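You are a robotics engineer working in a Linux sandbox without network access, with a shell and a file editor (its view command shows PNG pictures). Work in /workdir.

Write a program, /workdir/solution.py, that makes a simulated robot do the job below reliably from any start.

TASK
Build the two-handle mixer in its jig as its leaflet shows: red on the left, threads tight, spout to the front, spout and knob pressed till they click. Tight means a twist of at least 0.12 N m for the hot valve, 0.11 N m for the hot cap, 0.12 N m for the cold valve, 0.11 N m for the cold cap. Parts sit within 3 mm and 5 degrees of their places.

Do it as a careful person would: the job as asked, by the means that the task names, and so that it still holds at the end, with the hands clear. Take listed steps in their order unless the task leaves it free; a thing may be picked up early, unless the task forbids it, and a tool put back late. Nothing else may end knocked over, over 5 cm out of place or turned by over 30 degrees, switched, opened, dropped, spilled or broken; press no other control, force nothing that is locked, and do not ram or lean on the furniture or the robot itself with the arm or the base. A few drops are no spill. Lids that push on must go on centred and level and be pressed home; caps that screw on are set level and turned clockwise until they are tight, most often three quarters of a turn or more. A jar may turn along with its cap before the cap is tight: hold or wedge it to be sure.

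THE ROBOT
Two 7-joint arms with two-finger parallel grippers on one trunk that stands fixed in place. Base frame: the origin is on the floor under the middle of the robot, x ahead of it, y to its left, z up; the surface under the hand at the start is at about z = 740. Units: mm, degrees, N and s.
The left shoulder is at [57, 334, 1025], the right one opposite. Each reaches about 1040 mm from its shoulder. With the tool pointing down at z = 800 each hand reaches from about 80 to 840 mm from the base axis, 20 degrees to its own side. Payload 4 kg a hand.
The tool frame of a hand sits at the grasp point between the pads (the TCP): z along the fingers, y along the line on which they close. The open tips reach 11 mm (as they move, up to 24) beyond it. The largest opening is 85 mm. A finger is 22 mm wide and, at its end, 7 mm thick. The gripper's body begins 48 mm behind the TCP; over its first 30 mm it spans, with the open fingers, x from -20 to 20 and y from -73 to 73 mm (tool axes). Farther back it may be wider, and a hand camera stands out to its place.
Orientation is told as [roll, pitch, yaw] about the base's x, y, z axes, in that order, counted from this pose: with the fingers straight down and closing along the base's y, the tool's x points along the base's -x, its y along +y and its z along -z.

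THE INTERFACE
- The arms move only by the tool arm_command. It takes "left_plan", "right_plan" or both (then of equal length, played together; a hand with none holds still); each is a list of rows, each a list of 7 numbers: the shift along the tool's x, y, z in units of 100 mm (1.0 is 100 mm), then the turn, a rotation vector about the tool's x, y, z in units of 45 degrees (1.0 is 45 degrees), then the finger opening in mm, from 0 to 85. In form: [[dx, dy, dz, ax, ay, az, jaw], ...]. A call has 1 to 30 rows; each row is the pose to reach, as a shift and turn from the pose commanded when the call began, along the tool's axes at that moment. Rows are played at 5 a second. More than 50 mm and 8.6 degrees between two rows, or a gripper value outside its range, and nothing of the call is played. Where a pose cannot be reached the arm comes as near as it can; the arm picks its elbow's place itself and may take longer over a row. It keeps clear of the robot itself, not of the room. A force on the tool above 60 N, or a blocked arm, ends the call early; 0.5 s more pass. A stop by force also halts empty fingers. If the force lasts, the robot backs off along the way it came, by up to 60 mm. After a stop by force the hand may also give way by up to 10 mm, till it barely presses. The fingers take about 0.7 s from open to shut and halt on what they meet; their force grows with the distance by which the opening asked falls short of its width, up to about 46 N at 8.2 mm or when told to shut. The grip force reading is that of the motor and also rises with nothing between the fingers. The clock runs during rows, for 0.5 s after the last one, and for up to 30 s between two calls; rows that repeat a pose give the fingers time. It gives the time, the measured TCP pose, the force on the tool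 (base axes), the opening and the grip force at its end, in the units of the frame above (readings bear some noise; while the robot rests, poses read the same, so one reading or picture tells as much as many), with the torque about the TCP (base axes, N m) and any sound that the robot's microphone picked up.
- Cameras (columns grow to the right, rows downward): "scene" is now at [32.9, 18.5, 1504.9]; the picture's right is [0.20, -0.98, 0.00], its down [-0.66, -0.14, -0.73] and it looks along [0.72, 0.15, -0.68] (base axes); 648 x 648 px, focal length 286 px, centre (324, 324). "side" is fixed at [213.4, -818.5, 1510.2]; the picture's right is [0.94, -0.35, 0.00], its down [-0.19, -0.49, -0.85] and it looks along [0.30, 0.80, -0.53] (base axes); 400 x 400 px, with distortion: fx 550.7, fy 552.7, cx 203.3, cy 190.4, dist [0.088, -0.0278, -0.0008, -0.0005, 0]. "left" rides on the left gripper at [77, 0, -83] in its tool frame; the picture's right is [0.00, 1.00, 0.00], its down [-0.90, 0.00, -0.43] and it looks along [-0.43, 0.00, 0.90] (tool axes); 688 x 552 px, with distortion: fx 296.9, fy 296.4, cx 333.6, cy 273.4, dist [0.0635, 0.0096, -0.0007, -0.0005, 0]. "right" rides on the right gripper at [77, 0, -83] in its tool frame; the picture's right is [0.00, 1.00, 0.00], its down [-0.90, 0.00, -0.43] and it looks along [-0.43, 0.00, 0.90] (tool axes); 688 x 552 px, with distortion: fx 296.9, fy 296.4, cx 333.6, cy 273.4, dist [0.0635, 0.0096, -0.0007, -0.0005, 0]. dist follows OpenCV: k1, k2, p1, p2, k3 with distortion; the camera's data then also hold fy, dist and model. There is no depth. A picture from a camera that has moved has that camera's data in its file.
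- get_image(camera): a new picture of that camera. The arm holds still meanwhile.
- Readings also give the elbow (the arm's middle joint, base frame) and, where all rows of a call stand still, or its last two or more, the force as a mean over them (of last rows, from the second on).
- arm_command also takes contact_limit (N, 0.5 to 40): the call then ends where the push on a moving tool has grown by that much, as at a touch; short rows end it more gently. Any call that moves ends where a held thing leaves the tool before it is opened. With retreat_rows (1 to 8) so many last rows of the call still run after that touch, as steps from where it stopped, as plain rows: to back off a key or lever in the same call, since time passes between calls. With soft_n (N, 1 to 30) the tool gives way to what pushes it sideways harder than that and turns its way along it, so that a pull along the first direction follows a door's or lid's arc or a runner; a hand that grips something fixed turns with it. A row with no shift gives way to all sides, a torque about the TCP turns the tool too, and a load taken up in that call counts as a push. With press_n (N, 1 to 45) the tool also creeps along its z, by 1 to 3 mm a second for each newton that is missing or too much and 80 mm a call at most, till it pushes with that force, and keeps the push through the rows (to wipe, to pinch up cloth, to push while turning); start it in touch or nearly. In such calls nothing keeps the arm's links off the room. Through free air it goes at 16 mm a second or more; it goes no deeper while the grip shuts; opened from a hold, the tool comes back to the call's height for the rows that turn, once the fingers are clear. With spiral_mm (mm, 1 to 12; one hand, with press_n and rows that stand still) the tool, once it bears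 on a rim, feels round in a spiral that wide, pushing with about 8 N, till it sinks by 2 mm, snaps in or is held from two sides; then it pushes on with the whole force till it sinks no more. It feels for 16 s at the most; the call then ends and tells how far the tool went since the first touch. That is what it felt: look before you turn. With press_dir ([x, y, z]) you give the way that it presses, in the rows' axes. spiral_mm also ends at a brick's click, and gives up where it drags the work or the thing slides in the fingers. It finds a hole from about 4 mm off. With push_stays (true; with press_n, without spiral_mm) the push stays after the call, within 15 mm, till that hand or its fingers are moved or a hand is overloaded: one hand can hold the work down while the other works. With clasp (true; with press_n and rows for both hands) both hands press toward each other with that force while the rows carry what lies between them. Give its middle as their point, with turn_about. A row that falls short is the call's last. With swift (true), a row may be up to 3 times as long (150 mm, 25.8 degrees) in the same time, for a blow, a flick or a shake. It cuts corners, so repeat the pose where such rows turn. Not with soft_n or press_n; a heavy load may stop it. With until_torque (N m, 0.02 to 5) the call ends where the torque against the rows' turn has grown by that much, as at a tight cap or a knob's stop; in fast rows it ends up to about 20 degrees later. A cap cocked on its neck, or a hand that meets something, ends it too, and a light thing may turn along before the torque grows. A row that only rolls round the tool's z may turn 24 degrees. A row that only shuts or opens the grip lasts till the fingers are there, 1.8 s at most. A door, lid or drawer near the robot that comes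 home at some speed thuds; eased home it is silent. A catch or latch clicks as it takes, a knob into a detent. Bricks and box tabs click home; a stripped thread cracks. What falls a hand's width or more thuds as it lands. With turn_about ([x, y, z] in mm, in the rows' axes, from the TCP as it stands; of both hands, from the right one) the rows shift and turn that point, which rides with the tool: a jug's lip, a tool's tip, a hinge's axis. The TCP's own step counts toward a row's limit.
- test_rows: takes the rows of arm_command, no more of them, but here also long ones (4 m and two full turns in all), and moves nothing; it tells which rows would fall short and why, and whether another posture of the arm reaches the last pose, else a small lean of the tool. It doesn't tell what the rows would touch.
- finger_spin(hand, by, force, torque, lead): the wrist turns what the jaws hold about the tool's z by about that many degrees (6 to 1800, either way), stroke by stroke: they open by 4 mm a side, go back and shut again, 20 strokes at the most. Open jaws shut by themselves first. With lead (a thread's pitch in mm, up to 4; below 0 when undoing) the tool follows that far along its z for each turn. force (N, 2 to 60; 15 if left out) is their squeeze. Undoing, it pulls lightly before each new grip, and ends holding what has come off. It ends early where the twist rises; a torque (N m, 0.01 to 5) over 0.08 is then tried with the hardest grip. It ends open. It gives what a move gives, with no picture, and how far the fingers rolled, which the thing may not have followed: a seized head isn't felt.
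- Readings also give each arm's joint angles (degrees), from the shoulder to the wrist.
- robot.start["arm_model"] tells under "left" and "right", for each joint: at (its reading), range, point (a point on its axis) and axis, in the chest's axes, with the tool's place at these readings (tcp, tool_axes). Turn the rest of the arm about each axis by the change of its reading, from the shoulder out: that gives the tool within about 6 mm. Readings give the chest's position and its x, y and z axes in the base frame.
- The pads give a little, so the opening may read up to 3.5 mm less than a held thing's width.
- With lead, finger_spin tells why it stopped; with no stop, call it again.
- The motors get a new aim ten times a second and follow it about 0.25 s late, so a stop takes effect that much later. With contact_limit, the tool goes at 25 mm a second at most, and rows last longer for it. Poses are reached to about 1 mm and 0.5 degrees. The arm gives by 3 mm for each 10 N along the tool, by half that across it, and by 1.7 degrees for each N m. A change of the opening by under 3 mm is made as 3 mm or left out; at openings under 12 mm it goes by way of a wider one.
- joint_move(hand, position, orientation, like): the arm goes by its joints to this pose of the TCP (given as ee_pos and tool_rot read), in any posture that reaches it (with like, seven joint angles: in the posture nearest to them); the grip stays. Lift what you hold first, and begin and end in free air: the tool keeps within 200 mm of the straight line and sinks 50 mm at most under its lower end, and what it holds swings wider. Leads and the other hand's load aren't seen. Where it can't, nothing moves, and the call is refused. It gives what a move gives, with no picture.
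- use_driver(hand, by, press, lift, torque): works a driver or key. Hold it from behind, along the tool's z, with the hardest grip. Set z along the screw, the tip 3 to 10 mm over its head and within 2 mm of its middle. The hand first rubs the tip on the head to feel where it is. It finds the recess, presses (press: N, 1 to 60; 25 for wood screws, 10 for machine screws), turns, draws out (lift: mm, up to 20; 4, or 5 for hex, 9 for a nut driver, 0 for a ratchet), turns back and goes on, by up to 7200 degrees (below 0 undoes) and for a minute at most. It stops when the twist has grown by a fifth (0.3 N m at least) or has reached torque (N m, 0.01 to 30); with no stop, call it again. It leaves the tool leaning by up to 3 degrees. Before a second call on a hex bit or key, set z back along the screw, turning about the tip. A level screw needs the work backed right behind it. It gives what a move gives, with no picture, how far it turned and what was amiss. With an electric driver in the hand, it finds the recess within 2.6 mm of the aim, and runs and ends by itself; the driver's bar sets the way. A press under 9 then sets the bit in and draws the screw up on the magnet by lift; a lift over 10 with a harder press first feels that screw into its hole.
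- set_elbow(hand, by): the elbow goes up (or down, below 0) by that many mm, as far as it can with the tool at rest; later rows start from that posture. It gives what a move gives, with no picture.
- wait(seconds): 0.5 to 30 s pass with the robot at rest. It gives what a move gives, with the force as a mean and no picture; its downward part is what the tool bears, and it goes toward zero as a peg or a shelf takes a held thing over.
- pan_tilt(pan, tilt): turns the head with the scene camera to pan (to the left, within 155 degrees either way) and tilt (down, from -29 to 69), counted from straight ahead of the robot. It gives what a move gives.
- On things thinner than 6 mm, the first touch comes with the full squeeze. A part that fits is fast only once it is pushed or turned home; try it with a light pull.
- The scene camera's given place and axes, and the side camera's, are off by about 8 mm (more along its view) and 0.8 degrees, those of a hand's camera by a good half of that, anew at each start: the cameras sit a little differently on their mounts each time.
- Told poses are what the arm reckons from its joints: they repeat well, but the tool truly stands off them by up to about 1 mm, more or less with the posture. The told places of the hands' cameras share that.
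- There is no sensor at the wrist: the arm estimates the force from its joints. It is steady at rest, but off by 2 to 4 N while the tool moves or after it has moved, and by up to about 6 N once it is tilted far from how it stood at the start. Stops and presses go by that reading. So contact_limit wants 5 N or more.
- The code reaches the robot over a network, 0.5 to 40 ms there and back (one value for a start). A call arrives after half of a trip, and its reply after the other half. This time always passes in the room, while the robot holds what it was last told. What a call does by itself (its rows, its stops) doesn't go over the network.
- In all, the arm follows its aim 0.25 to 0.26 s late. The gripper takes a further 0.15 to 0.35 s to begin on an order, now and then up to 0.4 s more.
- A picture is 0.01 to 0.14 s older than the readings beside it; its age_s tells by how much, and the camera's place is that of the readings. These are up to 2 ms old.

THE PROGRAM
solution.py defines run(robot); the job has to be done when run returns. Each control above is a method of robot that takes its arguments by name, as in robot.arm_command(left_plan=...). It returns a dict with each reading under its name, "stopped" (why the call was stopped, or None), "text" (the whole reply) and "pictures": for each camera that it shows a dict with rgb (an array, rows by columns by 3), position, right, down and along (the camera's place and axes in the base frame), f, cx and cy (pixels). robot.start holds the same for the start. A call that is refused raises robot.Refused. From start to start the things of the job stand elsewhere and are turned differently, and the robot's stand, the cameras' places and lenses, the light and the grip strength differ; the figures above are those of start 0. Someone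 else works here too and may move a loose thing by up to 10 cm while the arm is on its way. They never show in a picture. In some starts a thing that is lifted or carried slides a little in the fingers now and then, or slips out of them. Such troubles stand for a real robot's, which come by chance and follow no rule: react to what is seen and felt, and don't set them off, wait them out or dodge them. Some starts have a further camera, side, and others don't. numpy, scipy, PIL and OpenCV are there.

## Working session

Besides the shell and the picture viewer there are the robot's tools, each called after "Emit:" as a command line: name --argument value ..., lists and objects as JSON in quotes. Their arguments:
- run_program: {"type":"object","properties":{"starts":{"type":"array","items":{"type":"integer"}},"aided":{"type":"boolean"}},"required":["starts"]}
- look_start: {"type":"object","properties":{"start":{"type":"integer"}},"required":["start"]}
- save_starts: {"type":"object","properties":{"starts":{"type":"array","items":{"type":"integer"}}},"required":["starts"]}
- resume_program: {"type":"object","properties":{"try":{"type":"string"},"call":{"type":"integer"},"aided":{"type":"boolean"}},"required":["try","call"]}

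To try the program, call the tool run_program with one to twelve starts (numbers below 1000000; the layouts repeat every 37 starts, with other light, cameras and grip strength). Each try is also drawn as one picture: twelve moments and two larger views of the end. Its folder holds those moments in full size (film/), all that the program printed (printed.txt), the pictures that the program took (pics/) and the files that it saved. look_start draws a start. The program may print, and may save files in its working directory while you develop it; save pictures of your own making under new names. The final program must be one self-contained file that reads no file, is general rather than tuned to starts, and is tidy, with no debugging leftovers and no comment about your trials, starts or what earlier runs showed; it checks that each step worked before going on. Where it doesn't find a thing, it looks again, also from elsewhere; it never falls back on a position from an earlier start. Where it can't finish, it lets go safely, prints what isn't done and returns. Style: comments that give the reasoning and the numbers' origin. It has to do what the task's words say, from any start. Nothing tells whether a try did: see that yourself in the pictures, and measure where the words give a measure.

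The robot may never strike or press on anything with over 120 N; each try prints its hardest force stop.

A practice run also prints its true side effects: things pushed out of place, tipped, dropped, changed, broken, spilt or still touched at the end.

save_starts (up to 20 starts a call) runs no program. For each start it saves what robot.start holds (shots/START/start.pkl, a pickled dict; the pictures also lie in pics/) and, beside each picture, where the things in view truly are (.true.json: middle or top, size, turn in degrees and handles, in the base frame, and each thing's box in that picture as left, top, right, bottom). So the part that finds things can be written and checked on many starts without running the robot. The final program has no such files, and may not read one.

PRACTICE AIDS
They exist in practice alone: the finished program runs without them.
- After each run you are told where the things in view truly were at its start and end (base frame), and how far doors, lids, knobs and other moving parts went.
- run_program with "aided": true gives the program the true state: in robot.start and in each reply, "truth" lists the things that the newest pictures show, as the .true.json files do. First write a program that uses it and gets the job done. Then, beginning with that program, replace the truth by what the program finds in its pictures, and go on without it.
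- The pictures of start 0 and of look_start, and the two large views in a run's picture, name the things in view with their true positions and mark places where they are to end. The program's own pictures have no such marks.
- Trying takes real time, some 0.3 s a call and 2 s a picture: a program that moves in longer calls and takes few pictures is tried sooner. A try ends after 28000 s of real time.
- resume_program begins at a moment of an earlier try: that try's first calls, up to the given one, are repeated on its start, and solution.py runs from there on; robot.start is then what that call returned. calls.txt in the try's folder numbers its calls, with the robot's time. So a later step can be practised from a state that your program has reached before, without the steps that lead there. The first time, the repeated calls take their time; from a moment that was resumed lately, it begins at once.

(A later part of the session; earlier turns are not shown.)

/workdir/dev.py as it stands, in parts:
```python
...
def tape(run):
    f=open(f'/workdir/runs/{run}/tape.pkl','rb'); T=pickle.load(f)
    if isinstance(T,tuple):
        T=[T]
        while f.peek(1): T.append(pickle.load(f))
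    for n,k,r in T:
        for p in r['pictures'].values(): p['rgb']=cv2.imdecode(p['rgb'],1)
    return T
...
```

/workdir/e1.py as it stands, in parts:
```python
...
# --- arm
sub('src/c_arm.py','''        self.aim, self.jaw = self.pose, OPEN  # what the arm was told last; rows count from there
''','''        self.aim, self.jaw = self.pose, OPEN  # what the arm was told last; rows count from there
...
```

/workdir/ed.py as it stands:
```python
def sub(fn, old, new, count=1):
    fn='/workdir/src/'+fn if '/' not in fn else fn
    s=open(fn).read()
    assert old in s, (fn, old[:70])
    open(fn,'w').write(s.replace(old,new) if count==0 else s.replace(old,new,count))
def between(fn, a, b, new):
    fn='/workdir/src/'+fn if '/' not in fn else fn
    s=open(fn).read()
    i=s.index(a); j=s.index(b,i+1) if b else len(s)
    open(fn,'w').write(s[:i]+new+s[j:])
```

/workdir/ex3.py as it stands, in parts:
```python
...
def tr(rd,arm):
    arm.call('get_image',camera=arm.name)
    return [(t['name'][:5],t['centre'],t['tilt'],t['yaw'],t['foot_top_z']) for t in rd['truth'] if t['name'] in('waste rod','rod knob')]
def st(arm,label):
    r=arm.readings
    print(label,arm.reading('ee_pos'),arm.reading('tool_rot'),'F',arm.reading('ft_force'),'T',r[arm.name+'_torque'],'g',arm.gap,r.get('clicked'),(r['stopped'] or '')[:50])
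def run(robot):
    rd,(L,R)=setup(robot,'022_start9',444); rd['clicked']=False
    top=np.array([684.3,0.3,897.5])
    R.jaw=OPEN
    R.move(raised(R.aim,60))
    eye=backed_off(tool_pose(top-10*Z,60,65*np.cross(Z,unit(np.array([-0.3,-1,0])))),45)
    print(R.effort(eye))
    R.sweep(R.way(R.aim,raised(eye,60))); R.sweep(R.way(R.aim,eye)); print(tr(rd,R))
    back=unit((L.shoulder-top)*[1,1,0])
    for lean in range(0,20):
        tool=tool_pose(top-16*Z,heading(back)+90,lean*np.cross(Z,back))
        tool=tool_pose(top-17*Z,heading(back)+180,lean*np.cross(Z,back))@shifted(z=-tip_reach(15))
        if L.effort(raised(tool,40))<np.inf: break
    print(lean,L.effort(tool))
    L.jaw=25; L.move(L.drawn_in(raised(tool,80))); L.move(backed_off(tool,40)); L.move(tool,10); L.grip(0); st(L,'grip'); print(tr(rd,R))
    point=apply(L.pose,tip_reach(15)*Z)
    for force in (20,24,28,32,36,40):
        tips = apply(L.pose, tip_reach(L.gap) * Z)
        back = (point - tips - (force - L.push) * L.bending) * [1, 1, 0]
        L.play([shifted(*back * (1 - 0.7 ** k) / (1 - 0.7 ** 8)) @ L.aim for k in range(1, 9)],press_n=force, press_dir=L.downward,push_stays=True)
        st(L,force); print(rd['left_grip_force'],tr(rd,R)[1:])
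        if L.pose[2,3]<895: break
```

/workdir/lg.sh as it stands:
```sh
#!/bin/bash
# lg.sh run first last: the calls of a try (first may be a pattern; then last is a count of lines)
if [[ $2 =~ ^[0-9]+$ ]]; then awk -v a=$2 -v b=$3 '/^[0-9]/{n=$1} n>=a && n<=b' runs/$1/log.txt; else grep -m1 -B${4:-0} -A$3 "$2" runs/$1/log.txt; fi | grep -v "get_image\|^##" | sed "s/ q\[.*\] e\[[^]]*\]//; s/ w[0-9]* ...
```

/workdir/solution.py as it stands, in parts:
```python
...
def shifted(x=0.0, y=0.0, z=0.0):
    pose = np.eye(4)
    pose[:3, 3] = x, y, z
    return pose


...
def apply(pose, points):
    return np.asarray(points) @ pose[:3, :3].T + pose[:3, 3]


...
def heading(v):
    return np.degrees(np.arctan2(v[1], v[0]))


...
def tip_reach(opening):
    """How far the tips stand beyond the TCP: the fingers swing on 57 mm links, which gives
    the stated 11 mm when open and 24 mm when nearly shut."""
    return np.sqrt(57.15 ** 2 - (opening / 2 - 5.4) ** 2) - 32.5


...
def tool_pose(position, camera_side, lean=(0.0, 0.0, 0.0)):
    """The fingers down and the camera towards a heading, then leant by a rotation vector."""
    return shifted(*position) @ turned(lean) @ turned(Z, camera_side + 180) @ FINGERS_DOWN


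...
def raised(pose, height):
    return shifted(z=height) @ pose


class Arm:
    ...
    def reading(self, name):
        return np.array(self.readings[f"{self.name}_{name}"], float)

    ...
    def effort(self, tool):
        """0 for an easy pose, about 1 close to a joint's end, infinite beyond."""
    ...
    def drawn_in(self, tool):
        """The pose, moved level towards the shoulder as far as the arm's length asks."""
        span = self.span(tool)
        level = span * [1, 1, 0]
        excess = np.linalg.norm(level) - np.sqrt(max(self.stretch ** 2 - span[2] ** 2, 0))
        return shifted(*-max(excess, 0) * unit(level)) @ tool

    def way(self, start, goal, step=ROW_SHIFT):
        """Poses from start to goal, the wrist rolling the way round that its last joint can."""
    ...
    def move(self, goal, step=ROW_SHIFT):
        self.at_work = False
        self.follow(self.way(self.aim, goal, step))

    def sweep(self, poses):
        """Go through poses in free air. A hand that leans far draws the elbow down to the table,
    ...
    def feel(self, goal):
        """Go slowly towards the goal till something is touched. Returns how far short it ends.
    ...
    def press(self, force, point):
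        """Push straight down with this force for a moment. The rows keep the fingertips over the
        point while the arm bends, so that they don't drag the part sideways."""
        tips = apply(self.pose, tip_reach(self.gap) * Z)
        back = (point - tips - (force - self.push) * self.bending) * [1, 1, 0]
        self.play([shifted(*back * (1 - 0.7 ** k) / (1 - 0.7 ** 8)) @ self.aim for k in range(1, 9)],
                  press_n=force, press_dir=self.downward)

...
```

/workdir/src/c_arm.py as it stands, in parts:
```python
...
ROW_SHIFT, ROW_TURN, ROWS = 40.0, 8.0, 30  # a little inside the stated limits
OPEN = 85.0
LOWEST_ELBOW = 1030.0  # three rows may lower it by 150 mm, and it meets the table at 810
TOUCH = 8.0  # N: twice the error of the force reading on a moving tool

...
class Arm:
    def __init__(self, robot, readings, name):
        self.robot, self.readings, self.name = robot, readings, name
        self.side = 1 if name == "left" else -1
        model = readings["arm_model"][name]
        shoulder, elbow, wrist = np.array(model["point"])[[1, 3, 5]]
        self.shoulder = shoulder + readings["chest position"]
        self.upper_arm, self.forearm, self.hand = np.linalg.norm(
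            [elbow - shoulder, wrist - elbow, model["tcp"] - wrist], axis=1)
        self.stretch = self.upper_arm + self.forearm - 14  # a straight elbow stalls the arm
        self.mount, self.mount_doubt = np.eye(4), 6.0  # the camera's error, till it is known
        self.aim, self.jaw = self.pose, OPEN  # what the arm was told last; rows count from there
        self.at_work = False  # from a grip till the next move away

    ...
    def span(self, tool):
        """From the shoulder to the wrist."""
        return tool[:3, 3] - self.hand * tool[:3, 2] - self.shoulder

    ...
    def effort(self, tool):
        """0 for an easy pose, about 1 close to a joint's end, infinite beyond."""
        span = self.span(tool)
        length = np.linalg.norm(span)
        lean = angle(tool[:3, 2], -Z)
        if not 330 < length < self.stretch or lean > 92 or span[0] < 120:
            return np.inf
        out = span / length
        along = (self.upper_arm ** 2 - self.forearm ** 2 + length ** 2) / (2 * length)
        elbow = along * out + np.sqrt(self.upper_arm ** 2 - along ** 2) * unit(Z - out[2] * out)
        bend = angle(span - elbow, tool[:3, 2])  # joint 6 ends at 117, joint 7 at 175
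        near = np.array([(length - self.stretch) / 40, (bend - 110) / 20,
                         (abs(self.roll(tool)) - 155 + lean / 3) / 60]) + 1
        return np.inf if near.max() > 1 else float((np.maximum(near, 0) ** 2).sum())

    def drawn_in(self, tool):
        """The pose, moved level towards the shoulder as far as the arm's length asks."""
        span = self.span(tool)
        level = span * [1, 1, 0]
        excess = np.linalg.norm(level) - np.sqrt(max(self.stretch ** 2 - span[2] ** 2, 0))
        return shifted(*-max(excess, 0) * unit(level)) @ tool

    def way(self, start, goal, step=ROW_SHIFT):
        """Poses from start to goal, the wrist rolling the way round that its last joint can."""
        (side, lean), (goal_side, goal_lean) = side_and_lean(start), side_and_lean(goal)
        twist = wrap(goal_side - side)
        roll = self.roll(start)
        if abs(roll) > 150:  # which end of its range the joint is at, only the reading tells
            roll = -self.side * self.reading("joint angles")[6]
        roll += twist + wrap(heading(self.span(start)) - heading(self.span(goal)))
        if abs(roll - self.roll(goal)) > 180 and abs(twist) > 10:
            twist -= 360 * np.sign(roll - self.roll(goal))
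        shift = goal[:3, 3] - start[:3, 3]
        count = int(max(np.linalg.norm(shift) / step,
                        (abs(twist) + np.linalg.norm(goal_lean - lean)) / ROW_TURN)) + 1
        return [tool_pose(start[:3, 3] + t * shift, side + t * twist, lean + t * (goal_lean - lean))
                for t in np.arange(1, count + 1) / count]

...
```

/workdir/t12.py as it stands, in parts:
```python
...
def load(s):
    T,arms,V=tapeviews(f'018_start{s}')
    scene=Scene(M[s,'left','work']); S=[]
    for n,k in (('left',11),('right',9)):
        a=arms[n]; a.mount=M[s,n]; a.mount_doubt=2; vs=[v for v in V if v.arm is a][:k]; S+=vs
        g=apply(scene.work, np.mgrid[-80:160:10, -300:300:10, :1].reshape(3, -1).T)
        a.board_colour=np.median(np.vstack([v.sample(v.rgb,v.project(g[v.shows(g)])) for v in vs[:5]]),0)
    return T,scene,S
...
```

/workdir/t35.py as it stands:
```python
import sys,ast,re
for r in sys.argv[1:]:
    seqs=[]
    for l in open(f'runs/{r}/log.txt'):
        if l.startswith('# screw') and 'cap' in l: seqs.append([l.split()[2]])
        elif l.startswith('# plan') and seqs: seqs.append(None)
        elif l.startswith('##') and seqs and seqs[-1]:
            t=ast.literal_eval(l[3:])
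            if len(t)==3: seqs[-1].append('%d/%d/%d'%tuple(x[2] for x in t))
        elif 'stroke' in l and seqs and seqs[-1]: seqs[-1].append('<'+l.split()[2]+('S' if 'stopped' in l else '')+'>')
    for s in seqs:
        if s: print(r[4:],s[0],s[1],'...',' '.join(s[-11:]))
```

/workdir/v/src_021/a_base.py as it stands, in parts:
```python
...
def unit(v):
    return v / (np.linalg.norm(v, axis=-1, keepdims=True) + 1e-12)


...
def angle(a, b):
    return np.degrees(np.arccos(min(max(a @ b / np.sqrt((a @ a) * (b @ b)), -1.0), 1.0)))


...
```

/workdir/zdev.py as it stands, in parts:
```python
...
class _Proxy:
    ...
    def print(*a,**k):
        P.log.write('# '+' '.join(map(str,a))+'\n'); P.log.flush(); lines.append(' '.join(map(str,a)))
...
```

```bash
cd /workdir && grep "^#" runs/022_start6/log.txt | grep -v stroke | cut -c1-110 | sed -n 20,60p; grep "^\(5[2-9]\|6[0-9]\|7[0-2]\|8[34]\) " runs/022_start6/log.txt | grep -o "^[0-9]* \|q\[.*\] e\[[^]]*\]" | paste - - | cut -c1-70; grep "out of reach" runs/022_start6/log.txt | sed -n 11,13p | cut -c1-300
```

```text
# cold valve: the right arm stopped: out of reach
# cold valve: the right arm stopped: out of reach
# cold valve: the right arm stopped: out of reach
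# cold valve: the right arm stopped: out of reach
# cold valve: the right arm stopped: out of reach
# cold valve: the right arm stopped: out of reach
# Traceback (most recent call last):
# Stopped: gave up on the cold valve.
# Not done: cold valve, hot shroud, cold shroud, hot handle, cold handle, hot cap, cold cap, rod, knob, ring, 
52 	q[54,43,32,96,-17,44,31] e[233,-100,1332]
53 	54 
q[54,45,32,96,-17,41,31] e[239,-90,1320]	55 
q[53,47,31,97,-18,39,31] e[252,-86,1309]	56 
q[53,47,31,97,-18,39,31] e[250,-86,1310]	57 
q[54,44,33,96,-17,43,31] e[236,-94,1326]	58 
q[86,48,56,117,-21,1,-6] e[89,-14,1302]	59 
q[92,59,58,121,-34,-15,-14] e[57,35,1235]	60 
q[95,73,57,120,-49,-28,-23] e[32,72,1145]	61 
q[97,87,58,114,-68,-35,-29] e[15,88,1041]	62 
q[97,90,56,112,-71,-36,-28] e[16,89,1019]	63 
q[79,74,28,111,-67,-66,-13] e[146,67,1136]	64 
65 	q[79,76,28,111,-67,-67,-14] e[146,69,1126]
66 	q[78,78,28,109,-68,-67,-14] e[148,72,1112]
67 	q[78,78,28,109,-68,-67,-14] e[148,72,1112]
68 	q[78,78,28,109,-68,-67,-14] e[149,72,1112]
69 	q[82,77,26,113,-72,-69,-15] e[119,77,1115]
70 	71 
q[76,54,24,140,-50,-60,-22] e[147,2,1269]	72 
q[6,70,-75,145,-60,-117,32] e[453,-295,1171]	83 
q[2,53,-86,145,-82,-102,33] e[391,-327,1284]	84 
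q[-70,63,-121,114,-128,-104,124] e[172,-687,1218]	
# hot valve: the right arm stopped: out of reach
83 t192.5 w330 R arm_c5  [425.0,-167.1,930.8] [2.1,51.4,179.7] F[-1.5,1.1,-2.5] T-0.09 g85.2 q[2,53,-86,145,-82,-102,33] e[391,-327,1284] ['right hand out of reach,approached as far as the arm can: row 4 (row 4: joint 4 at its end (1 is at the shoul']
122 t294.3 w520 R arm_c23  [534.8,-191.0,863.7] [-0.2,-0.2,-110.2] F[0.2,0.7,0.2] T0.03 g85.2 q[-17,89,-114,90,-92,-114,175] e[459,-465,1040] ['right hand out of reach,approached as far as the arm can: row 19 (row 19: joint 7 at its end (1 is at the sho']
```

```bash
cd /workdir && ./lg.sh 022_start20 "plan spout" 45 | cut -c1-160; awk '/^# plan spout/{p=1} p&&/^#/' runs/022_start20/log.txt | cut -c1-120 | sed -n 8,40p
```

```text
# plan spout True left 4.0 [839.7 187.2 831.5] 3 lean 41 40
621 L c17 [806.7,150.6,884.9] [4.0,40.4,178.5] F[-1.7,2.0,-1.5] T0.1 g31.6 
# before 0.65 [-0.1 -0.8 -0.3]
623 L c1 [817.7,148.6,873.2] [4.8,40.7,179.1] F[1.1,0.9,-1.2] T0.04 g31.6 
624 L c3 feel [832.2,146.1,854.4] [4.8,40.6,179.0] F[-0.7,1.6,-1.0] T-0.08 g31.6 
625 L c1 [832.2,145.8,855.2] [4.2,40.7,178.7] F[0.5,1.6,-1.5] T-0.21 g18.1 
626 L c3 [831.6,145.9,889.2] [4.2,40.5,178.7] F[1.1,-0.2,-5.7] T0.18 g18.1 
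627 L c17 [786.6,96.7,1010.8] [3.2,37.5,-167.7] F[0.0,2.1,-1.4] T0.05 g0.0 ['heard: thud','row 9 : the held thing left the tool
# spout: the part slipped out of the fingers
628 L c1 [786.6,96.9,1010.7] [3.1,37.4,-167.7] F[0.1,2.1,-1.3] T0.02 g14.0 
629 L c5 [762.4,93.6,1042.0] [3.2,37.4,-167.7] F[-0.3,0.8,-4.7] T-0.2 g14.0 
630 L c19 [739.9,112.4,933.9] [-14.8,0.0,72.0] F[-2.6,1.2,-1.2] T0.02 g85.3 
632 L c10 [683.5,32.3,895.5] [-39.8,-3.0,118.1] F[1.0,1.6,-1.6] T0.12 g85.3 
634 L c26 [756.9,171.5,922.3] [16.9,-18.8,-111.0] F[-1.0,-0.1,-1.5] T0.42 g85.3 
636 L c20 [736.2,33.2,922.8] [-18.2,17.4,108.1] F[0.8,-0.4,0.1] T0.03 g85.3 
638 L c21 [775.9,118.4,896.1] [28.1,-29.6,-121.4] F[-0.9,-0.1,-1.9] T0.32 g85.3 
640 L c25 [739.9,257.2,933.0] [-15.0,-0.2,83.2] F[1.8,0.2,-0.3] T0.06 g85.3 
642 L c25 [745.6,318.5,922.3] [16.8,-18.8,-99.3] F[0.0,0.5,-1.7] T0.18 g85.3 
644 L c29 [589.5,-0.1,939.3] [-0.1,-0.2,57.6] F[1.2,1.2,0.8] T0.05 g85.3 
646 L c26 [579.1,80.6,921.9] [16.6,-19.0,-125.0] F[-2.0,0.9,1.1] T0.21 g85.3 
648 L c23 [609.4,252.1,939.9] [0.0,-0.1,81.4] F[-0.5,1.8,-2.4] T0.2 g85.3 
650 L c26 [567.3,318.8,922.5] [16.5,-19.1,-101.2] F[-3.0,0.2,-1.4] T0.27 g85.3 
652 L c14 [339.3,429.9,989.4] [0.1,0.3,179.9] F[0.7,0.2,0.3] T0.0 g85.3 
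653 R c13 [741.5,-252.7,932.3] [-14.8,0.2,97.0] F[0.7,-0.4,-0.6] T-0.02 g85.3 
655 R c25 [730.7,-192.6,921.0] [16.7,-19.2,-85.8] F[0.7,-0.4,0.3] T-0.15 g85.3 
657 R c16 [339.6,-430.4,989.7] [-0.2,0.0,179.9] F[0.9,0.6,1.5] T0.13 g85.3 
658 L c15 [439.5,150.3,939.2] [0.4,-0.2,64.0] F[-0.5,1.6,1.6] T0.22 g85.3 
660 L c26 [419.8,228.4,922.3] [16.9,-19.2,-118.8] F[-1.3,1.3,-0.8] T0.27 g85.3 
662 L c22 [750.5,443.8,933.6] [-15.2,0.0,98.7] F[0.4,2.1,0.3] T0.14 g85.3 
```

View /workdir/runs/022_start20/film.png

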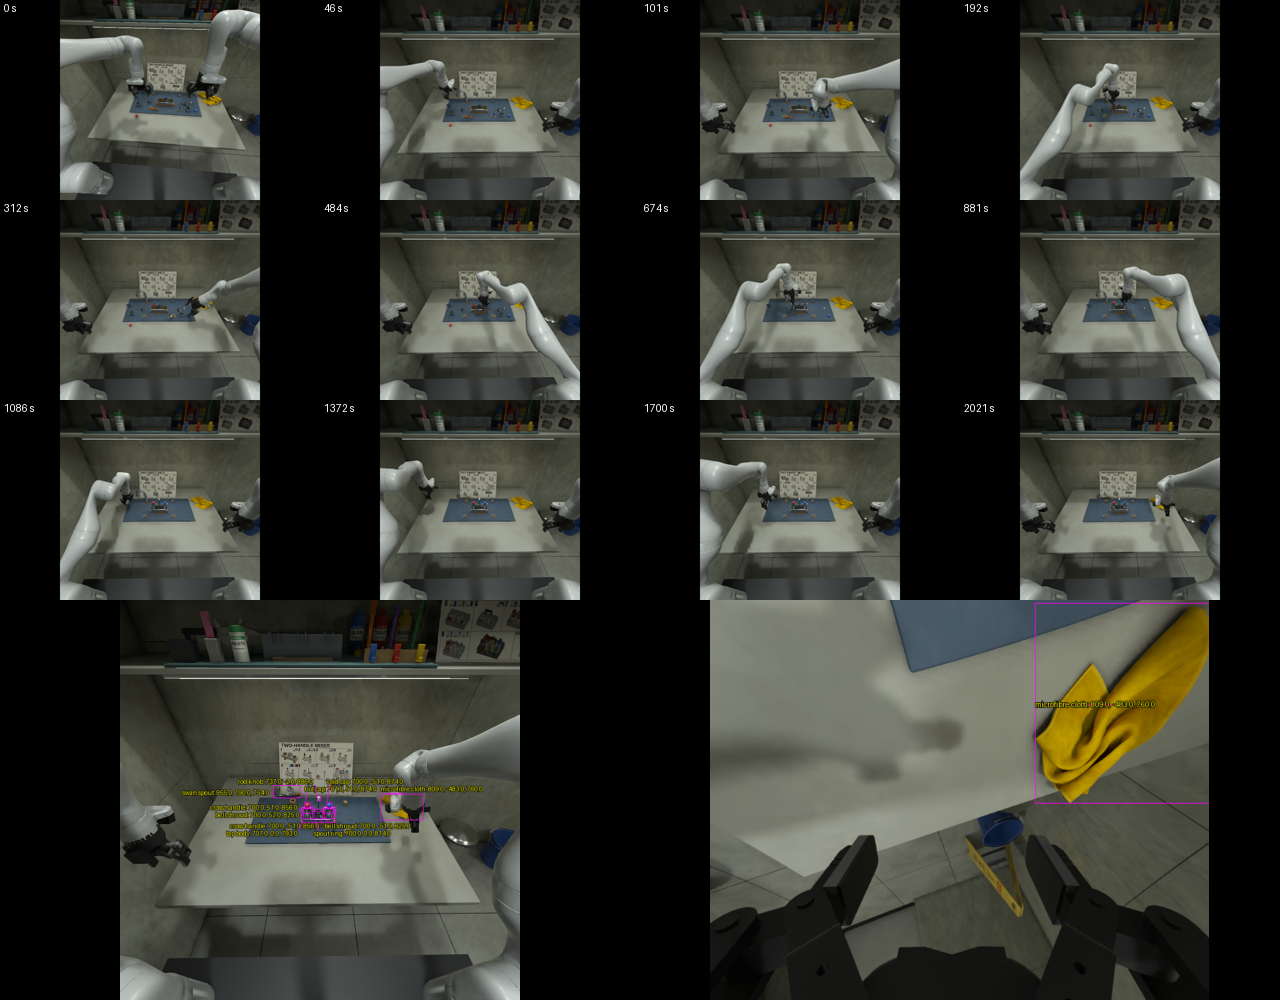

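```bash
cd /workdir && python - <<'EOF'
s=open('ex3.py').read()
i=s.index("    for lean in range(0,20):")
s=s[:i]+"""    tool=tool_pose(top,heading(-back),90*np.cross(Z,back))
    print(tool)
    tool=tool@shifted(11,0,8-tip_reach(0))
    print(L.effort(tool))
    L.jaw=0; L.sweep([L.drawn_in(p) for p in L.way(L.aim,raised(tool,70))]); L.move(raised(tool,8)); L.feel(raised(tool,-3)); st(L,'touch'); print(tr(rd,R),L.reading('joint angles'),L.reading('elbow'))
    point=apply(L.pose,tip_reach(0)*Z)
    for force in (12,16,20,24,28,32,36):
        L.press(force,point)
        st(L,force); 
        if rd['clicked']: break
    print(tr(rd,R))
"""
open('ex4.py','w').write(s)
EOF
cat src/[a-h]_*.py ex4.py > solution.py; python -c "import solution"
```

```text
(no output)
```

Emit:
resume_program --try "022_start9" --call 444 --aided true

```text
start 9: the program crashed; ended at 851 s after 11 calls; force stops 0; side effects: none; picture: runs/027_start9/film.png
truly, at the start (base frame, mm): bell shroud middle [591.0, 264.0, 769.0], turned 47.0 degrees; cross handle middle [675.0, 160.0, 760.0], turned -90.0 degrees; bell shroud middle [585.0, -215.0, 769.0], turned -90.0 degrees; cross handle middle [675.0, -160.0, 760.0], turned -90.0 degrees; spout ring middle [699.0, 335.0, 758.0], turned -25.0 degrees; waste rod middle [780.0, -150.0, 797.0], turned -90.0 degrees; hot valve middle [588.0, 2.0, 761.0], turned 95.0 degrees; hot cap middle [520.0, 334.0, 752.0], turned 90.0 degrees; cold valve middle [585.0, -140.0, 784.0], turned -90.0 degrees; cold cap middle [585.0, -290.0, 757.0], turned -90.0 degrees; swan spout middle [790.0, 187.0, 834.0], turned -179.0 degrees; rod knob middle [672.0, -253.0, 757.0], turned -87.0 degrees; tap body middle [657.0,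 0.0, 793.0], turned -90.0 degrees
truly, at the end (base frame, mm): bell shroud middle [650.0, 51.0, 825.0], turned -90.0 degrees; cross handle middle [651.0, 51.0, 856.0], turned 177.0 degrees; bell shroud middle [650.0, -51.0, 825.0], turned 106.0 degrees; cross handle middle [650.0, -51.0, 856.0], turned 87.0 degrees; spout ring middle [699.0, 335.0, 758.0], turned -25.0 degrees; waste rod middle [684.0, 0.0, 836.0], turned -57.0 degrees; hot cap middle [650.0, 51.0, 874.0], turned 112.0 degrees; cold cap middle [650.0, -51.0, 874.0], turned 118.0 degrees; swan spout middle [789.0, 187.0, 834.0], turned -179.0 degrees; rod knob middle [684.0, 0.0, 887.0], turned -164.0 degrees; tap body middle [657.0, 0.0, 793.0], turned -90.0 degrees; tap board middle [690.0, 0.0, 763.0], turned -90.0 degrees; mixer leaflet middle [962.0, 24.0, 873.0], turned -90.0 degrees
0.0
[('waste', [684.0, 0.0, 836.0], 0, -57.0, [789.0, 884.0]), ('rod k', [684.0, 0.0, 887.0], 0, -164.0, [877.0, 897.0])]
[[  0.   -0.5   0.9 684.3]
 [ -0.   -0.9  -0.5   0.3]
 [  1.   -0.   -0.  897.5]
 [  0.    0.    0.    1. ]]
0.0
Traceback (most recent call last):
  File "solution.py", line 2182, in run
    L.jaw=0; L.sweep([L.drawn_in(p) for p in L.way(L.aim,raised(tool,70))]); L.move(raised(tool,8)); L.feel(raised(tool,-3)); st(L,'touch'); print(tr(rd,R),L.reading('joint angles'),L.reading('elbow'))
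             ~~~~~~~^^^^^^^^^^^^^^^^^^^^^^^^^^^^^^^^^^^^^^^^^^^^^^^^^^^^^^^
  File "solution.py", line 816, in sweep
    self.follow(rows)
    ~~~~~~~~~~~^^^^^^
  File "solution.py", line 805, in follow
    raise Trouble(f"the {self.name} arm stopped: {stopped}")
<run_path>.Trouble: the left arm stopped: out of reach
```

```bash
cd /workdir && ls runs/027_start9 runs/027_start9/pics | head -20; tail -8 runs/027_start9/calls.txt; python - <<'EOF'
import pickle
exec(open('/workdir/dev.py').read())
f=open('/workdir/runs/022_start9/tape.pkl','rb'); rd=dict(pickle.load(f)[2])
for n in ('left','right'):
    m=rd['arm_model'][n]; print(n,m['range'],m['at'])
L=Arm(None,rd,'left'); print(L.shoulder,L.upper_arm,L.forearm,L.hand,L.stretch)
top=np.array([684.3,0.3,897.5]); back=unit((L.shoulder-top)*[1,1,0])
tool=tool_pose(top,heading(-back),90*np.cross(Z,back))@shifted(11,0,8-tip_reach(0))
for p in L.way(tool_pose((340,430,990),0),raised(tool,70)): print(p[:3,3],round(angle(p[:3,2],-Z)),L.span(p),round(np.linalg.norm(L.span(p))),L.effort(p))
EOF
```

```text
runs/027_start9:
calls.txt
film
film.png
pics
printed.txt
solution.py

runs/027_start9/pics:
494_right.json
494_right.png
500_right.json
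500_right.png
448 843.0 s arm_command
449 843.9 s arm_command
450 843.9 s get_image
451 846.8 s arm_command
452 848.0 s arm_command
453 849.9 s arm_command
454 850.6 s set_elbow
455 851.4 s arm_command
left [[-175.0, 175.0], [-126.0, 126.0], [-175.0, 175.0], [2.0, 145.0], [-175.0, 175.0], [-117.0, 117.0], [-175.0, 175.0]] [0.07, 18.24, -37.41, 77.5, 10.93, 87.91, 143.51]
right [[-175.0, 175.0], [-126.0, 126.0], [-175.0, 175.0], [2.0, 145.0], [-175.0, 175.0], [-117.0, 117.0], [-175.0, 175.0]] [-9.75, 14.66, -40.88, 88.29, 9.69, 80.57, 148.2]
[  59.8  335.2 1024.9] 420.77483289759624 314.38400086518396 309.50046849722213 721.1588337627802
[361.99 401.87 989.23] 6 [273.68  81.96 272.14] 395 0.0
[383.98 373.74 988.47] 12 [267.47  68.95 266.3 ] 384 0.0
[405.97 345.61 987.7 ] 18 [261.88  55.61 257.15] 371 0.0
[427.96 317.48 986.93] 24 [257.22  41.77 244.78] 358 0.0
[449.95 289.35 986.17] 30 [253.77  27.28 229.3 ] 343 0.0
[471.94 261.22 985.4 ] 36 [251.82  11.99 210.89] 329 inf
[493.93 233.09 984.63] 42 [251.62  -4.24 189.74] 315 inf
[515.92 204.96 983.87] 48 [253.42 -21.54 166.06] 304 inf
[537.91 176.83 983.1 ] 54 [257.45 -40.04 140.12] 296 inf
[559.9  148.7  982.33] 60 [263.89 -59.83 112.18] 293 inf
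[581.89 120.57 981.57] 66 [272.92 -81.01  82.55] 296 inf
[603.88  92.44 980.8 ] 72 [ 284.68 -103.65   51.54] 307 inf
[625.87  64.31 980.03] 78 [ 299.28 -127.82   19.48] 326 inf
[647.86  36.18 979.27] 84 [ 316.8  -153.55  -13.28] 352 0.0
[669.85   8.05 978.5 ] 90 [ 337.3  -180.88  -46.4 ] 386 0.0
```

```bash
cd /workdir && cp -r src v/src_022 && cat > /tmp/p.py <<'EOF'
from ed import *
between('src/c_arm.py','    def drawn_in(self, tool):','    def way(self','''    def within_reach(self, tool):
        """The pose, moved level to or from the shoulder as far as the arm's length asks."""
        span = self.span(tool)
        level = span * [1, 1, 0]
        length = np.clip(np.linalg.norm(span), FOLDED, self.stretch)
        return shifted(*unit(level) * np.sqrt(max(length ** 2 - span[2] ** 2, 0)) - level) @ tool

''')
sub('src/c_arm.py','if not 330 < length','if not FOLDED < length')
sub('src/c_arm.py','OPEN = 85.0\n','OPEN = 85.0\nFOLDED = 330.0  # from shoulder to wrist; any nearer, elbow and wrist come to their ends\n')
EOF
PYTHONPATH=. python /tmp/p.py; cat ed.py; sed -i 's/drawn_in/within_reach/g' src/*.py ex3.py ex4.py dry.py; grep -n "within_reach" src/*.py | cut -c1-170; python - <<'EOF'
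s=open('/workdir/ex4.py').read()
s=s.replace("    L.jaw=0; L.sweep([L.within_reach(p) for p in L.way(L.aim,raised(tool,70))]); L.move","""    L.jaw=0
    P=[L.within_reach(p) for p in L.way(L.aim,raised(tool,70),25)]
    for k in range(0,len(P),3):
        try: L.sweep(P[k:k+3])
        except Trouble: print(rd['text'][:600]); raise
        print(L.reading('joint angles'),L.reading('elbow'))
    L.move""")
open('/workdir/ex4.py','w').write(s)
EOF
cat src/[a-h]_*.py ex4.py > solution.py; python -c "import solution"
```

```text
def sub(fn, old, new, count=1):
    fn='/workdir/src/'+fn if '/' not in fn else fn
    s=open(fn).read()
    assert old in s, (fn, old[:70])
    open(fn,'w').write(s.replace(old,new) if count==0 else s.replace(old,new,count))
def between(fn, a, b, new):
    fn='/workdir/src/'+fn if '/' not in fn else fn
    s=open(fn).read()
    i=s.index(a); j=s.index(b,i+1) if b else len(s)
    open(fn,'w').write(s[:i]+new+s[j:])
src/c_arm.py:101:    def within_reach(self, tool):
src/d_scene.py:111:        return all(clear(arm.within_reach(pose)) for leg in legs for pose in arm.way(*leg, 12))
src/d_scene.py:121:        up, over = (arm.within_reach(raised(end, max(height - end[2, 3], 0))) for end in (first, last))
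src/d_scene.py:127:    arm.sweep([arm.within_reach(pose) for a, b in zip(stops, stops[1:]) if np.abs(a - b).max() > 1e-6
src/h_job.py:335:                arm.move(arm.within_reach(raised(arm.aim, 20)), 10)
src/h_job.py:345:                arm.move(arm.within_reach(backed_off(arm.aim, APPROACH)), 10)
```

Emit:
resume_program --try "022_start9" --call 444 --aided true

```text
start 9: the program crashed; ended at 853 s after 13 calls; force stops 0; side effects: none; picture: runs/028_start9/film.png
truly, at the start (base frame, mm): bell shroud middle [591.0, 264.0, 769.0], turned 47.0 degrees; cross handle middle [675.0, 160.0, 760.0], turned -90.0 degrees; bell shroud middle [585.0, -215.0, 769.0], turned -90.0 degrees; cross handle middle [675.0, -160.0, 760.0], turned -90.0 degrees; spout ring middle [699.0, 335.0, 758.0], turned -25.0 degrees; waste rod middle [780.0, -150.0, 797.0], turned -90.0 degrees; hot valve middle [588.0, 2.0, 761.0], turned 95.0 degrees; hot cap middle [520.0, 334.0, 752.0], turned 90.0 degrees; cold valve middle [585.0, -140.0, 784.0], turned -90.0 degrees; cold cap middle [585.0, -290.0, 757.0], turned -90.0 degrees; swan spout middle [790.0, 187.0, 834.0], turned -179.0 degrees; rod knob middle [672.0, -253.0, 757.0], turned -87.0 degrees; tap body middle [657.0, 0.0, 793.0], turned -90.0 degrees
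truly, at the end (base frame, mm): bell shroud middle [650.0, 51.0, 825.0], turned -90.0 degrees; cross handle middle [651.0, 51.0, 856.0], turned 177.0 degrees; bell shroud middle [650.0, -51.0, 825.0], turned 106.0 degrees; cross handle middle [650.0, -51.0, 856.0], turned 87.0 degrees; spout ring middle [699.0, 335.0, 758.0], turned -25.0 degrees; waste rod middle [684.0, 0.0, 836.0], turned -57.0 degrees; hot cap middle [650.0, 51.0, 874.0], turned 112.0 degrees; cold cap middle [650.0, -51.0, 874.0], turned 118.0 degrees; swan spout middle [789.0, 187.0, 834.0], turned -179.0 degrees; rod knob middle [684.0, 0.0, 887.0], turned -164.0 degrees; tap body middle [657.0, 0.0, 793.0], turned -90.0 degrees; tap board middle [690.0, 0.0, 763.0], turned -90.0 degrees; mixer leaflet middle [962.0, 24.0, 873.0], turned -90.0 degrees
0.0
[('waste', [684.0, 0.0, 836.0], 0, -57.0, [789.0, 884.0]), ('rod k', [684.0, 0.0, 887.0], 0, -164.0, [877.0, 897.0])]
[[  0.   -0.5   0.9 684.3]
 [ -0.   -0.9  -0.5   0.3]
 [  1.   -0.   -0.  897.5]
 [  0.    0.    0.    1. ]]
0.0
[ -71.8   56.6 -116.9  117.8   54.    83.4  -52.5] [ 155.1  665.  1260.9]
[ -67.4   57.6 -116.6  123.3   64.    71.4  -59. ] [ 182.1  661.1 1254.9]
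[ -60.4   57.8 -111.1  127.4   80.4   60.1  -68.5] [ 222.  644. 1254.]
[ -48.6   61.4 -100.7  127.8  107.2   54.9  -83. ] [ 291.9  612.9 1231.9]
[-36.3  69.5 -93.2 127.9 134.8  61.1 -94.8] [ 368.9  571.1 1178.2]
[-26.5  78.5 -86.9 127.9 158.3  70.6 -99.4] [ 423.   523.1 1115. ]
time_s: 853.2
left_ee_pos: [642.4, 42.4, 979.1]
left_tool_rot: [17.5, 82.1, 169.5]
left_ft_force: [-0.1, -0.2, 1.2]
left_torque: [-0.16, 0.07, -0.14]
left_finger_gap: 0.0
left_grip_force: 37.9
left_joint angles: [-21.1, 94.0, -89.9, 125.2, 175.0, 76.3, -88.3]
left_elbow: [448.2, 492.0, 1002.0]
left hand out of reach, approached as far as the arm can: row 3 (row 3: joint 5 at its end (1 is at the shoulder); short by 20.0 mm and 4.0 degrees)
right_ee_pos: [672.8, -38.9, 906.0]
right_tool_rot: [-26.6, 62.0, -136.1]
right_ft_force: [-0.1, -0.1, -1.7]
right_torque: [0.02, 0.01, 0.09]
right_finger_g
Traceback (most recent call last):
  File "solution.py", line 2186, in run
    try: L.sweep(P[k:k+3])
         ~~~~~~~^^^^^^^^^^
  File "solution.py", line 817, in sweep
    self.follow(rows)
    ~~~~~~~~~~~^^^^^^
  File "solution.py", line 806, in follow
    raise Trouble(f"the {self.name} arm stopped: {stopped}")
<run_path>.Trouble: the left arm stopped: out of reach
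```

```bash
cd /workdir && grep -h "^# plan" runs/02[12]_*/log.txt | awk '{a=$(NF-1); b=$NF; m=(a>b?a:b); c[int(m/10)*10]++} END{for(k in c) print k,c[k]}' | sort -n | tr '\n' ';'; echo; grep "^# plan" runs/02[12]_*/log.txt | awk '{a=$(NF-1); b=$NF; if (a>57||b>57) print}' | sed 's/runs\///; s/\/log.txt:# plan//; s/  */ /g' | cut -c1-100 | uniq; echo; grep -c "out of reach" runs/0[12][0-9]_*/log.txt | grep -v ":0"; cat dry.py
```

```text
0 74;10 61;20 27;30 5;40 9;50 10;60 3;70 8;80 5;90 6;
021_start11 hot valve True right 6.9 [529.4 52.9 761.1] 90 lean 14 80
021_start11 knob True right 7.1 [ 640.7 -198.7 757.6] 89 lean 9 80
021_start20 hot valve True left 5.9 [623.2 88.3 761.2] 91 lean 15 80
021_start20 hot cap False left 7.5 [639.5 211.6 757.7] 179 lean 69 20
021_start20 hot cap True left 8.3 [620. 1.7 762. ] 90 lean 20 90
021_start25 hot valve True left 4.6 [593.2 222.4 762. ] 89 lean 19 70
021_start3 hot valve True left 5.6 [544.2 65. 760. ] 90 lean 20 70
021_start32 hot valve True left 7.0 [573.5 165.3 752.3] 84 lean 12 90
021_start5 hot valve True left 5.1 [582.3 16.8 762.2] 90 lean 20 70
021_start6 hot valve True right 5.9 [522.2 -85.2 760.8] 90 lean 14 80
021_start9 hot valve True left 8.2 [587. 1.9 761.3] 90 lean 10 90
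022_start13 hot valve True right 5.1 [540.5 -31.7 750.7] 90 lean 20 70
022_start14 hot valve True right 5.9 [632.8 -32.2 760.6] 89 lean 19 70
022_start20 hot valve True left 6.0 [623.4 88.3 761.1] 91 lean 15 80
022_start20 cold valve True right 5.3 [613.9 -98.2 763.3] 108 lean 48 60
022_start25 hot valve True left 4.8 [593.2 222.8 761.3] 90 lean 20 70
022_start3 hot valve True left 5.2 [544.5 65.1 762.2] 90 lean 20 70
022_start32 hot valve True left 6.6 [573.5 165. 753. ] 84 lean 12 90
022_start5 hot valve True left 5.4 [582.4 17.5 760. ] 90 lean 20 70
022_start5 knob True right 6.1 [621. -9.7 757.6] 90 lean 30 60
022_start6 hot valve True right 6.0 [522.1 -85.2 760.4] 90 lean 10 90
022_start9 hot valve True left 7.7 [587. 1.9 760.9] 90 lean 20 90

runs/022_start20/log.txt:2
runs/022_start32/log.txt:2
runs/022_start6/log.txt:29
"""Dry run of the job's logic with an ideal robot and no vision."""
exec(open('dev.py').read())
from scipy.spatial.transform import Rotation as Rot
import traceback
T0=tape('020_start0')[0][2] if not glob.glob('v/start0.pkl') else pickle.load(open('v/start0.pkl','rb'))
T0=dict(T0,pictures={}); pickle.dump(T0,open('v/start0.pkl','wb'))
class Fake:
    class Refused(Exception): pass
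    def __init__(s):
        s.start=dict(T0); r=dict(T0); s.pose={n:Arm(None,r,n).pose for n in('left','right')}; s.width=0; s.rows=0; s.tq=0; s.calls=0
    def arm_command(s,left_plan=None,right_plan=None,**o):
        h='left' if left_plan else 'right'; rows=np.array(left_plan or right_plan); s.rows+=len(rows); s.calls+=1
        assert len(rows)<=30
        P=[np.eye(4)]+[shifted(*r[:3]*100)@turned(r[3:6]*45) for r in rows]
        for a,b in zip(P,P[1:]):
            assert np.linalg.norm(a[:3,3]-b[:3,3])<50 and np.linalg.norm(rotation_vector(inv(a)@b))<8.6,'row too long'
        p=s.pose[h]=s.pose[h]@P[-1]
        if 'until_torque' in o: s.tq+=abs(sum(rotation_vector(inv(a)@b)[2] for a,b in zip(P,P[1:])))
        gap=max(rows[-1,6],s.width)+2*('until_torque' in o and s.tq>1080)
        if rows[-1,6]>s.width: s.width=0
        return {f'{h}_ee_pos':p[:3,3],f'{h}_tool_rot':Rot.from_matrix((p@FINGERS_DOWN)[:3,:3]).as_euler('xyz',degrees=True),f'{h}_finger_gap':gap,
                f'{h}_joint angles':[0]*6+[-(1 if h=='left' else -1)*s.job.arms[h=='right'].roll(p)],'stopped':None,'text':'heard: snap' if 'press_n' in o else ''}
_NOMINAL=False
Arm.look=lambda s:None
track=lambda *a:None
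refine=lambda t,*a,**k:t
agreement=lambda *a:1
relocate=lambda part,scene,views:part
Job.sight_load=lambda s,arm,view:s.load
def on_seat(s,step,views,heights):
    p=s.seated(step)
    if step.kind=='knob' and s.tips.get(len(s.done),0)<2 and 'knob' in s.fast:
        s.tips[len(s.done)]=2; p=p.at(s.scene.work@turned_about(ROD_PIVOT,unit(np.r_[np.random.randn(2),0]),2.5)@shifted(step.x,step.y,step.home))
    return p,0,1
Job.on_seat=on_seat
_g=Job.grasp
def grasp(s,arm,grip,name,jaw=0): arm.robot.width=grip.narrow; _g(arm,grip,name,jaw)
Job.grasp=grasp
_s=Job.screw
def screw(s,step): s.arms[0].robot.tq=0; _s(s,step)
Job.screw=screw
_sd=Job.set_down
def set_down(s,arm,tool,grip):
    part=s.load; _sd(s,arm,tool,grip); s.scene.loose.append(part.at(tool@part.pose))
Job.set_down=set_down
_p=print
def dry(work,loose,verbose=False):
    global print
    R=Fake(); job=R.job=Job(R); job.tips={}; job.scene=Scene(work); job.scene.loose=list(loose); out=[]
    def print(*a):
        l=' '.join(map(str,a))
        if verbose or ': ' in l or 'False' in l or l.startswith('stand'): out.append(l)
    t0=time.time()
    try:
        for a in job.arms: a.move(job.parking(a))
        for st in STEPS: job.install(st)
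        job.inspect(); job.park()
    except Exception as e: out.append(traceback.format_exc()[-700:] if not isinstance(e,Trouble) else str(e))
    print=_p
    return f'{len(job.done)} done, {R.calls} calls {R.rows} rows {time.time()-t0:.0f}s | '+' | '.join(out)
def layout(s):
    tr=alltruth([(0,0,{'truth':json.load(open(f))['things']}) for f in glob.glob(f'shots/{s}/pics/*.true.json')])
    board=[t for f in glob.glob(f'shots/{s}/pics/*.true.json') for t in json.load(open(f))['things'] if t['name']=='tap body'][0]
    work=shifted(board['centre'][0]-7,board['centre'][1],750); scene=Scene(work); loose=[]
    for t in tr:
        k=NAMES[t['name']]; sh=SHAPES[k]
        if k=='spout': p=work@shifted(*SPOUT_STAND)@turned(Z,90)@turned(Y,3)
        else:
            p=shifted(*t['centre'])@turned(Z,t['yaw'])@turned(Y,t['tilt'])@shifted(*-sh.centre)
            if t['tilt']>4 and k!='rod':
                P=[shifted(*t['centre'])@turned(Z,t['yaw']+a)@turned(Y,t['tilt'])@shifted(*-sh.centre) for a in (range(0,360,15) if t['tilt']<60 else (0,))]
                p=max(P,key=lambda p:(apply(p,sh.cloud)[:,2]-scene.floor(apply(p,sh.cloud))).min())
            c=apply(p,sh.cloud); p=raised(p,max(-(c[:,2]-scene.floor(c)).min(),0))
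        loose.append(Thing(k,p))
    want=[st.kind for st in STEPS]
    for t in loose: want.remove(t.kind)
    for i,k in enumerate(want): loose.append(Thing(k,work@shifted(60,-60*i-230,0) if k not in STANDS else work@shifted(*STANDS[k][1])))
    return work,loose
if __name__=='__main__':
    for s in map(int,sys.argv[1].split(',')): _p(s,dry(*layout(s),len(sys.argv)>2),flush=True)
```

```bash
cd /workdir && grep -h "out of reach" runs/022_start20/log.txt runs/022_start32/log.txt | sed 's/F\[.*g[0-9.]* q/q/' | cut -c1-260; cat > t40.py <<'EOF'
# postures at parking and in leaning poses
import re,sys,glob,numpy as np
for fn in sorted(glob.glob(f'runs/{sys.argv[1]}_*/log.txt')):
    out=[]; lo=2000; flip=0; q5=0
    for l in open(fn):
        m=re.match(r'(\d+) t\S+ w\S+ ([LR]) .*?\[([-\d.,]+)\] \[([-\d.,]+)\] F.* q\[([-\d,]+)\] e\[([-\d,]+)\]',l)
        if not m: continue
        p,r,q,e=[np.array(m[k].split(','),float) for k in (3,4,5,6)]
        lean=np.degrees(np.arccos(np.cos(np.radians(r[0]))*np.cos(np.radians(r[1]))))
        lo=min(lo,e[2]); flip+=(q[5]<0 and lean<30); q5=max(q5,abs(q[4]))
        if abs(p[0]-340)<4 and abs(abs(p[1])-430)<4: out.append(f'{m[2]}{q[2]:.0f}/{e[2]:.0f}')
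    print(fn[5:-8],'low',lo,'flip',flip,'q5',q5,' '.join(out[:14]))
EOF
python t40.py 022; python t35.py runs/022_start* 2>&1 | tail -20 | cut -c1-200
```

```text
62 t171.8 w306 L set_e {'by': 120} [686.9,71.4,875.8] [-0.8,79.9,119.4] q[-39,97,-79,98,36,0,62] e[377,603,979] ['left hand out of reach,approached as far as the arm can: row 1']
64 t177.1 w312 L set_e {'by': 120} [687.0,71.4,858.0] [0.0,80.1,120.2] q[-39,100,-79,97,37,0,65] e[374,602,958] ['left hand out of reach,approached as far as the arm can: row 1']
63 t172.5 w294 L set_e {'by': 120} [676.0,79.4,866.9] [42.5,79.2,163.3] q[-42,102,-80,99,25,0,71] e[362,613,946] ['left hand out of reach,approached as far as the arm can: row 1']
65 t178.2 w301 L set_e {'by': 120} [688.6,69.6,851.8] [9.9,89.9,129.8] q[-39,103,-72,93,-70,16,174] e[375,595,936] ['left hand out of reach,approached as far as the arm can: row 1']
022_start13 low 1144.0 flip 0 q5 98.0 L7/1445 R-45/1444 R-45/1444 L8/1445 R-85/1427 L9/1445 R-84/1427 L12/1445 R-86/1423 L13/1445 R-81/1433 L22/1445 R-52/1444 L20/1445
022_start14 low 1134.0 flip 0 q5 81.0 L-16/1445 R-7/1445 R-7/1445 L-22/1445 R-10/1445 L-11/1445 R-28/1445 L-7/1445 R-12/1445 L6/1445 R-5/1445 L6/1445 R3/1445 L19/1445
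022_start20 low 940.0 flip 0 q5 81.0 L-4/1445 R-9/1445 R-9/1445 L-7/1445 R-12/1445 L5/1445 R-7/1445 L15/1445 R-1/1445 L17/1445 R0/1445 L33/1445 R-1/1445 L24/1445
022_start25 low 1044.0 flip 0 q5 60.0 L-10/1445 R8/1445 R8/1445 L-15/1445 R13/1445 L29/1445 R0/1445 L32/1445 R3/1445 L26/1445 R9/1445 L22/1445 R3/1445 L12/1445
022_start3 low 1054.0 flip 3 q5 88.0 L-22/1445 R-10/1445 R-10/1445 L-68/1440 R-19/1445 L-55/1444 R-8/1445 L-59/1444 R1/1445 L-58/1443 R6/1445 L-63/1443 R-4/1445 L-85/1426
022_start32 low 842.0 flip 0 q5 94.0 L2/1445 R-4/1445 R-4/1445 L1/1445 R-6/1445 L47/1445 R-3/1445 L57/1445 R1/1445 L65/1445 R7/1445 L67/1445 R18/1445 L80/1445
022_start5 low 1037.0 flip 5 q5 67.0 L-2/1445 R1/1445 R1/1445 L-4/1445 R2/1445 L3/1445 R0/1445 L2/1445 R-3/1445 L5/1445 R-10/1445 L26/1445 R-4/1445 L20/1445
022_start6 low 1019.0 flip 36 q5 129.0 L6/1445 R39/1445 R39/1445 L8/1445 R-121/1218 L17/1445 R-118/1241
022_start9 low 963.0 flip 0 q5 101.0 L-3/1445 R-8/1445 R-8/1445 L0/1445 R-13/1445 L-96/1386 R1/1445 L-99/1372 R7/1445 L-103/1346 R10/1445 L-109/1310 R3/1445 L-114/1268
Traceback (most recent call last):
  File "/workdir/t35.py", line 4, in <module>
    for l in open(f'runs/{r}/log.txt'):
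             ~~~~^^^^^^^^^^^^^^^^^^^^^
FileNotFoundError: [Errno 2] No such file or directory: 'runs/runs/022_start13/log.txt'
```

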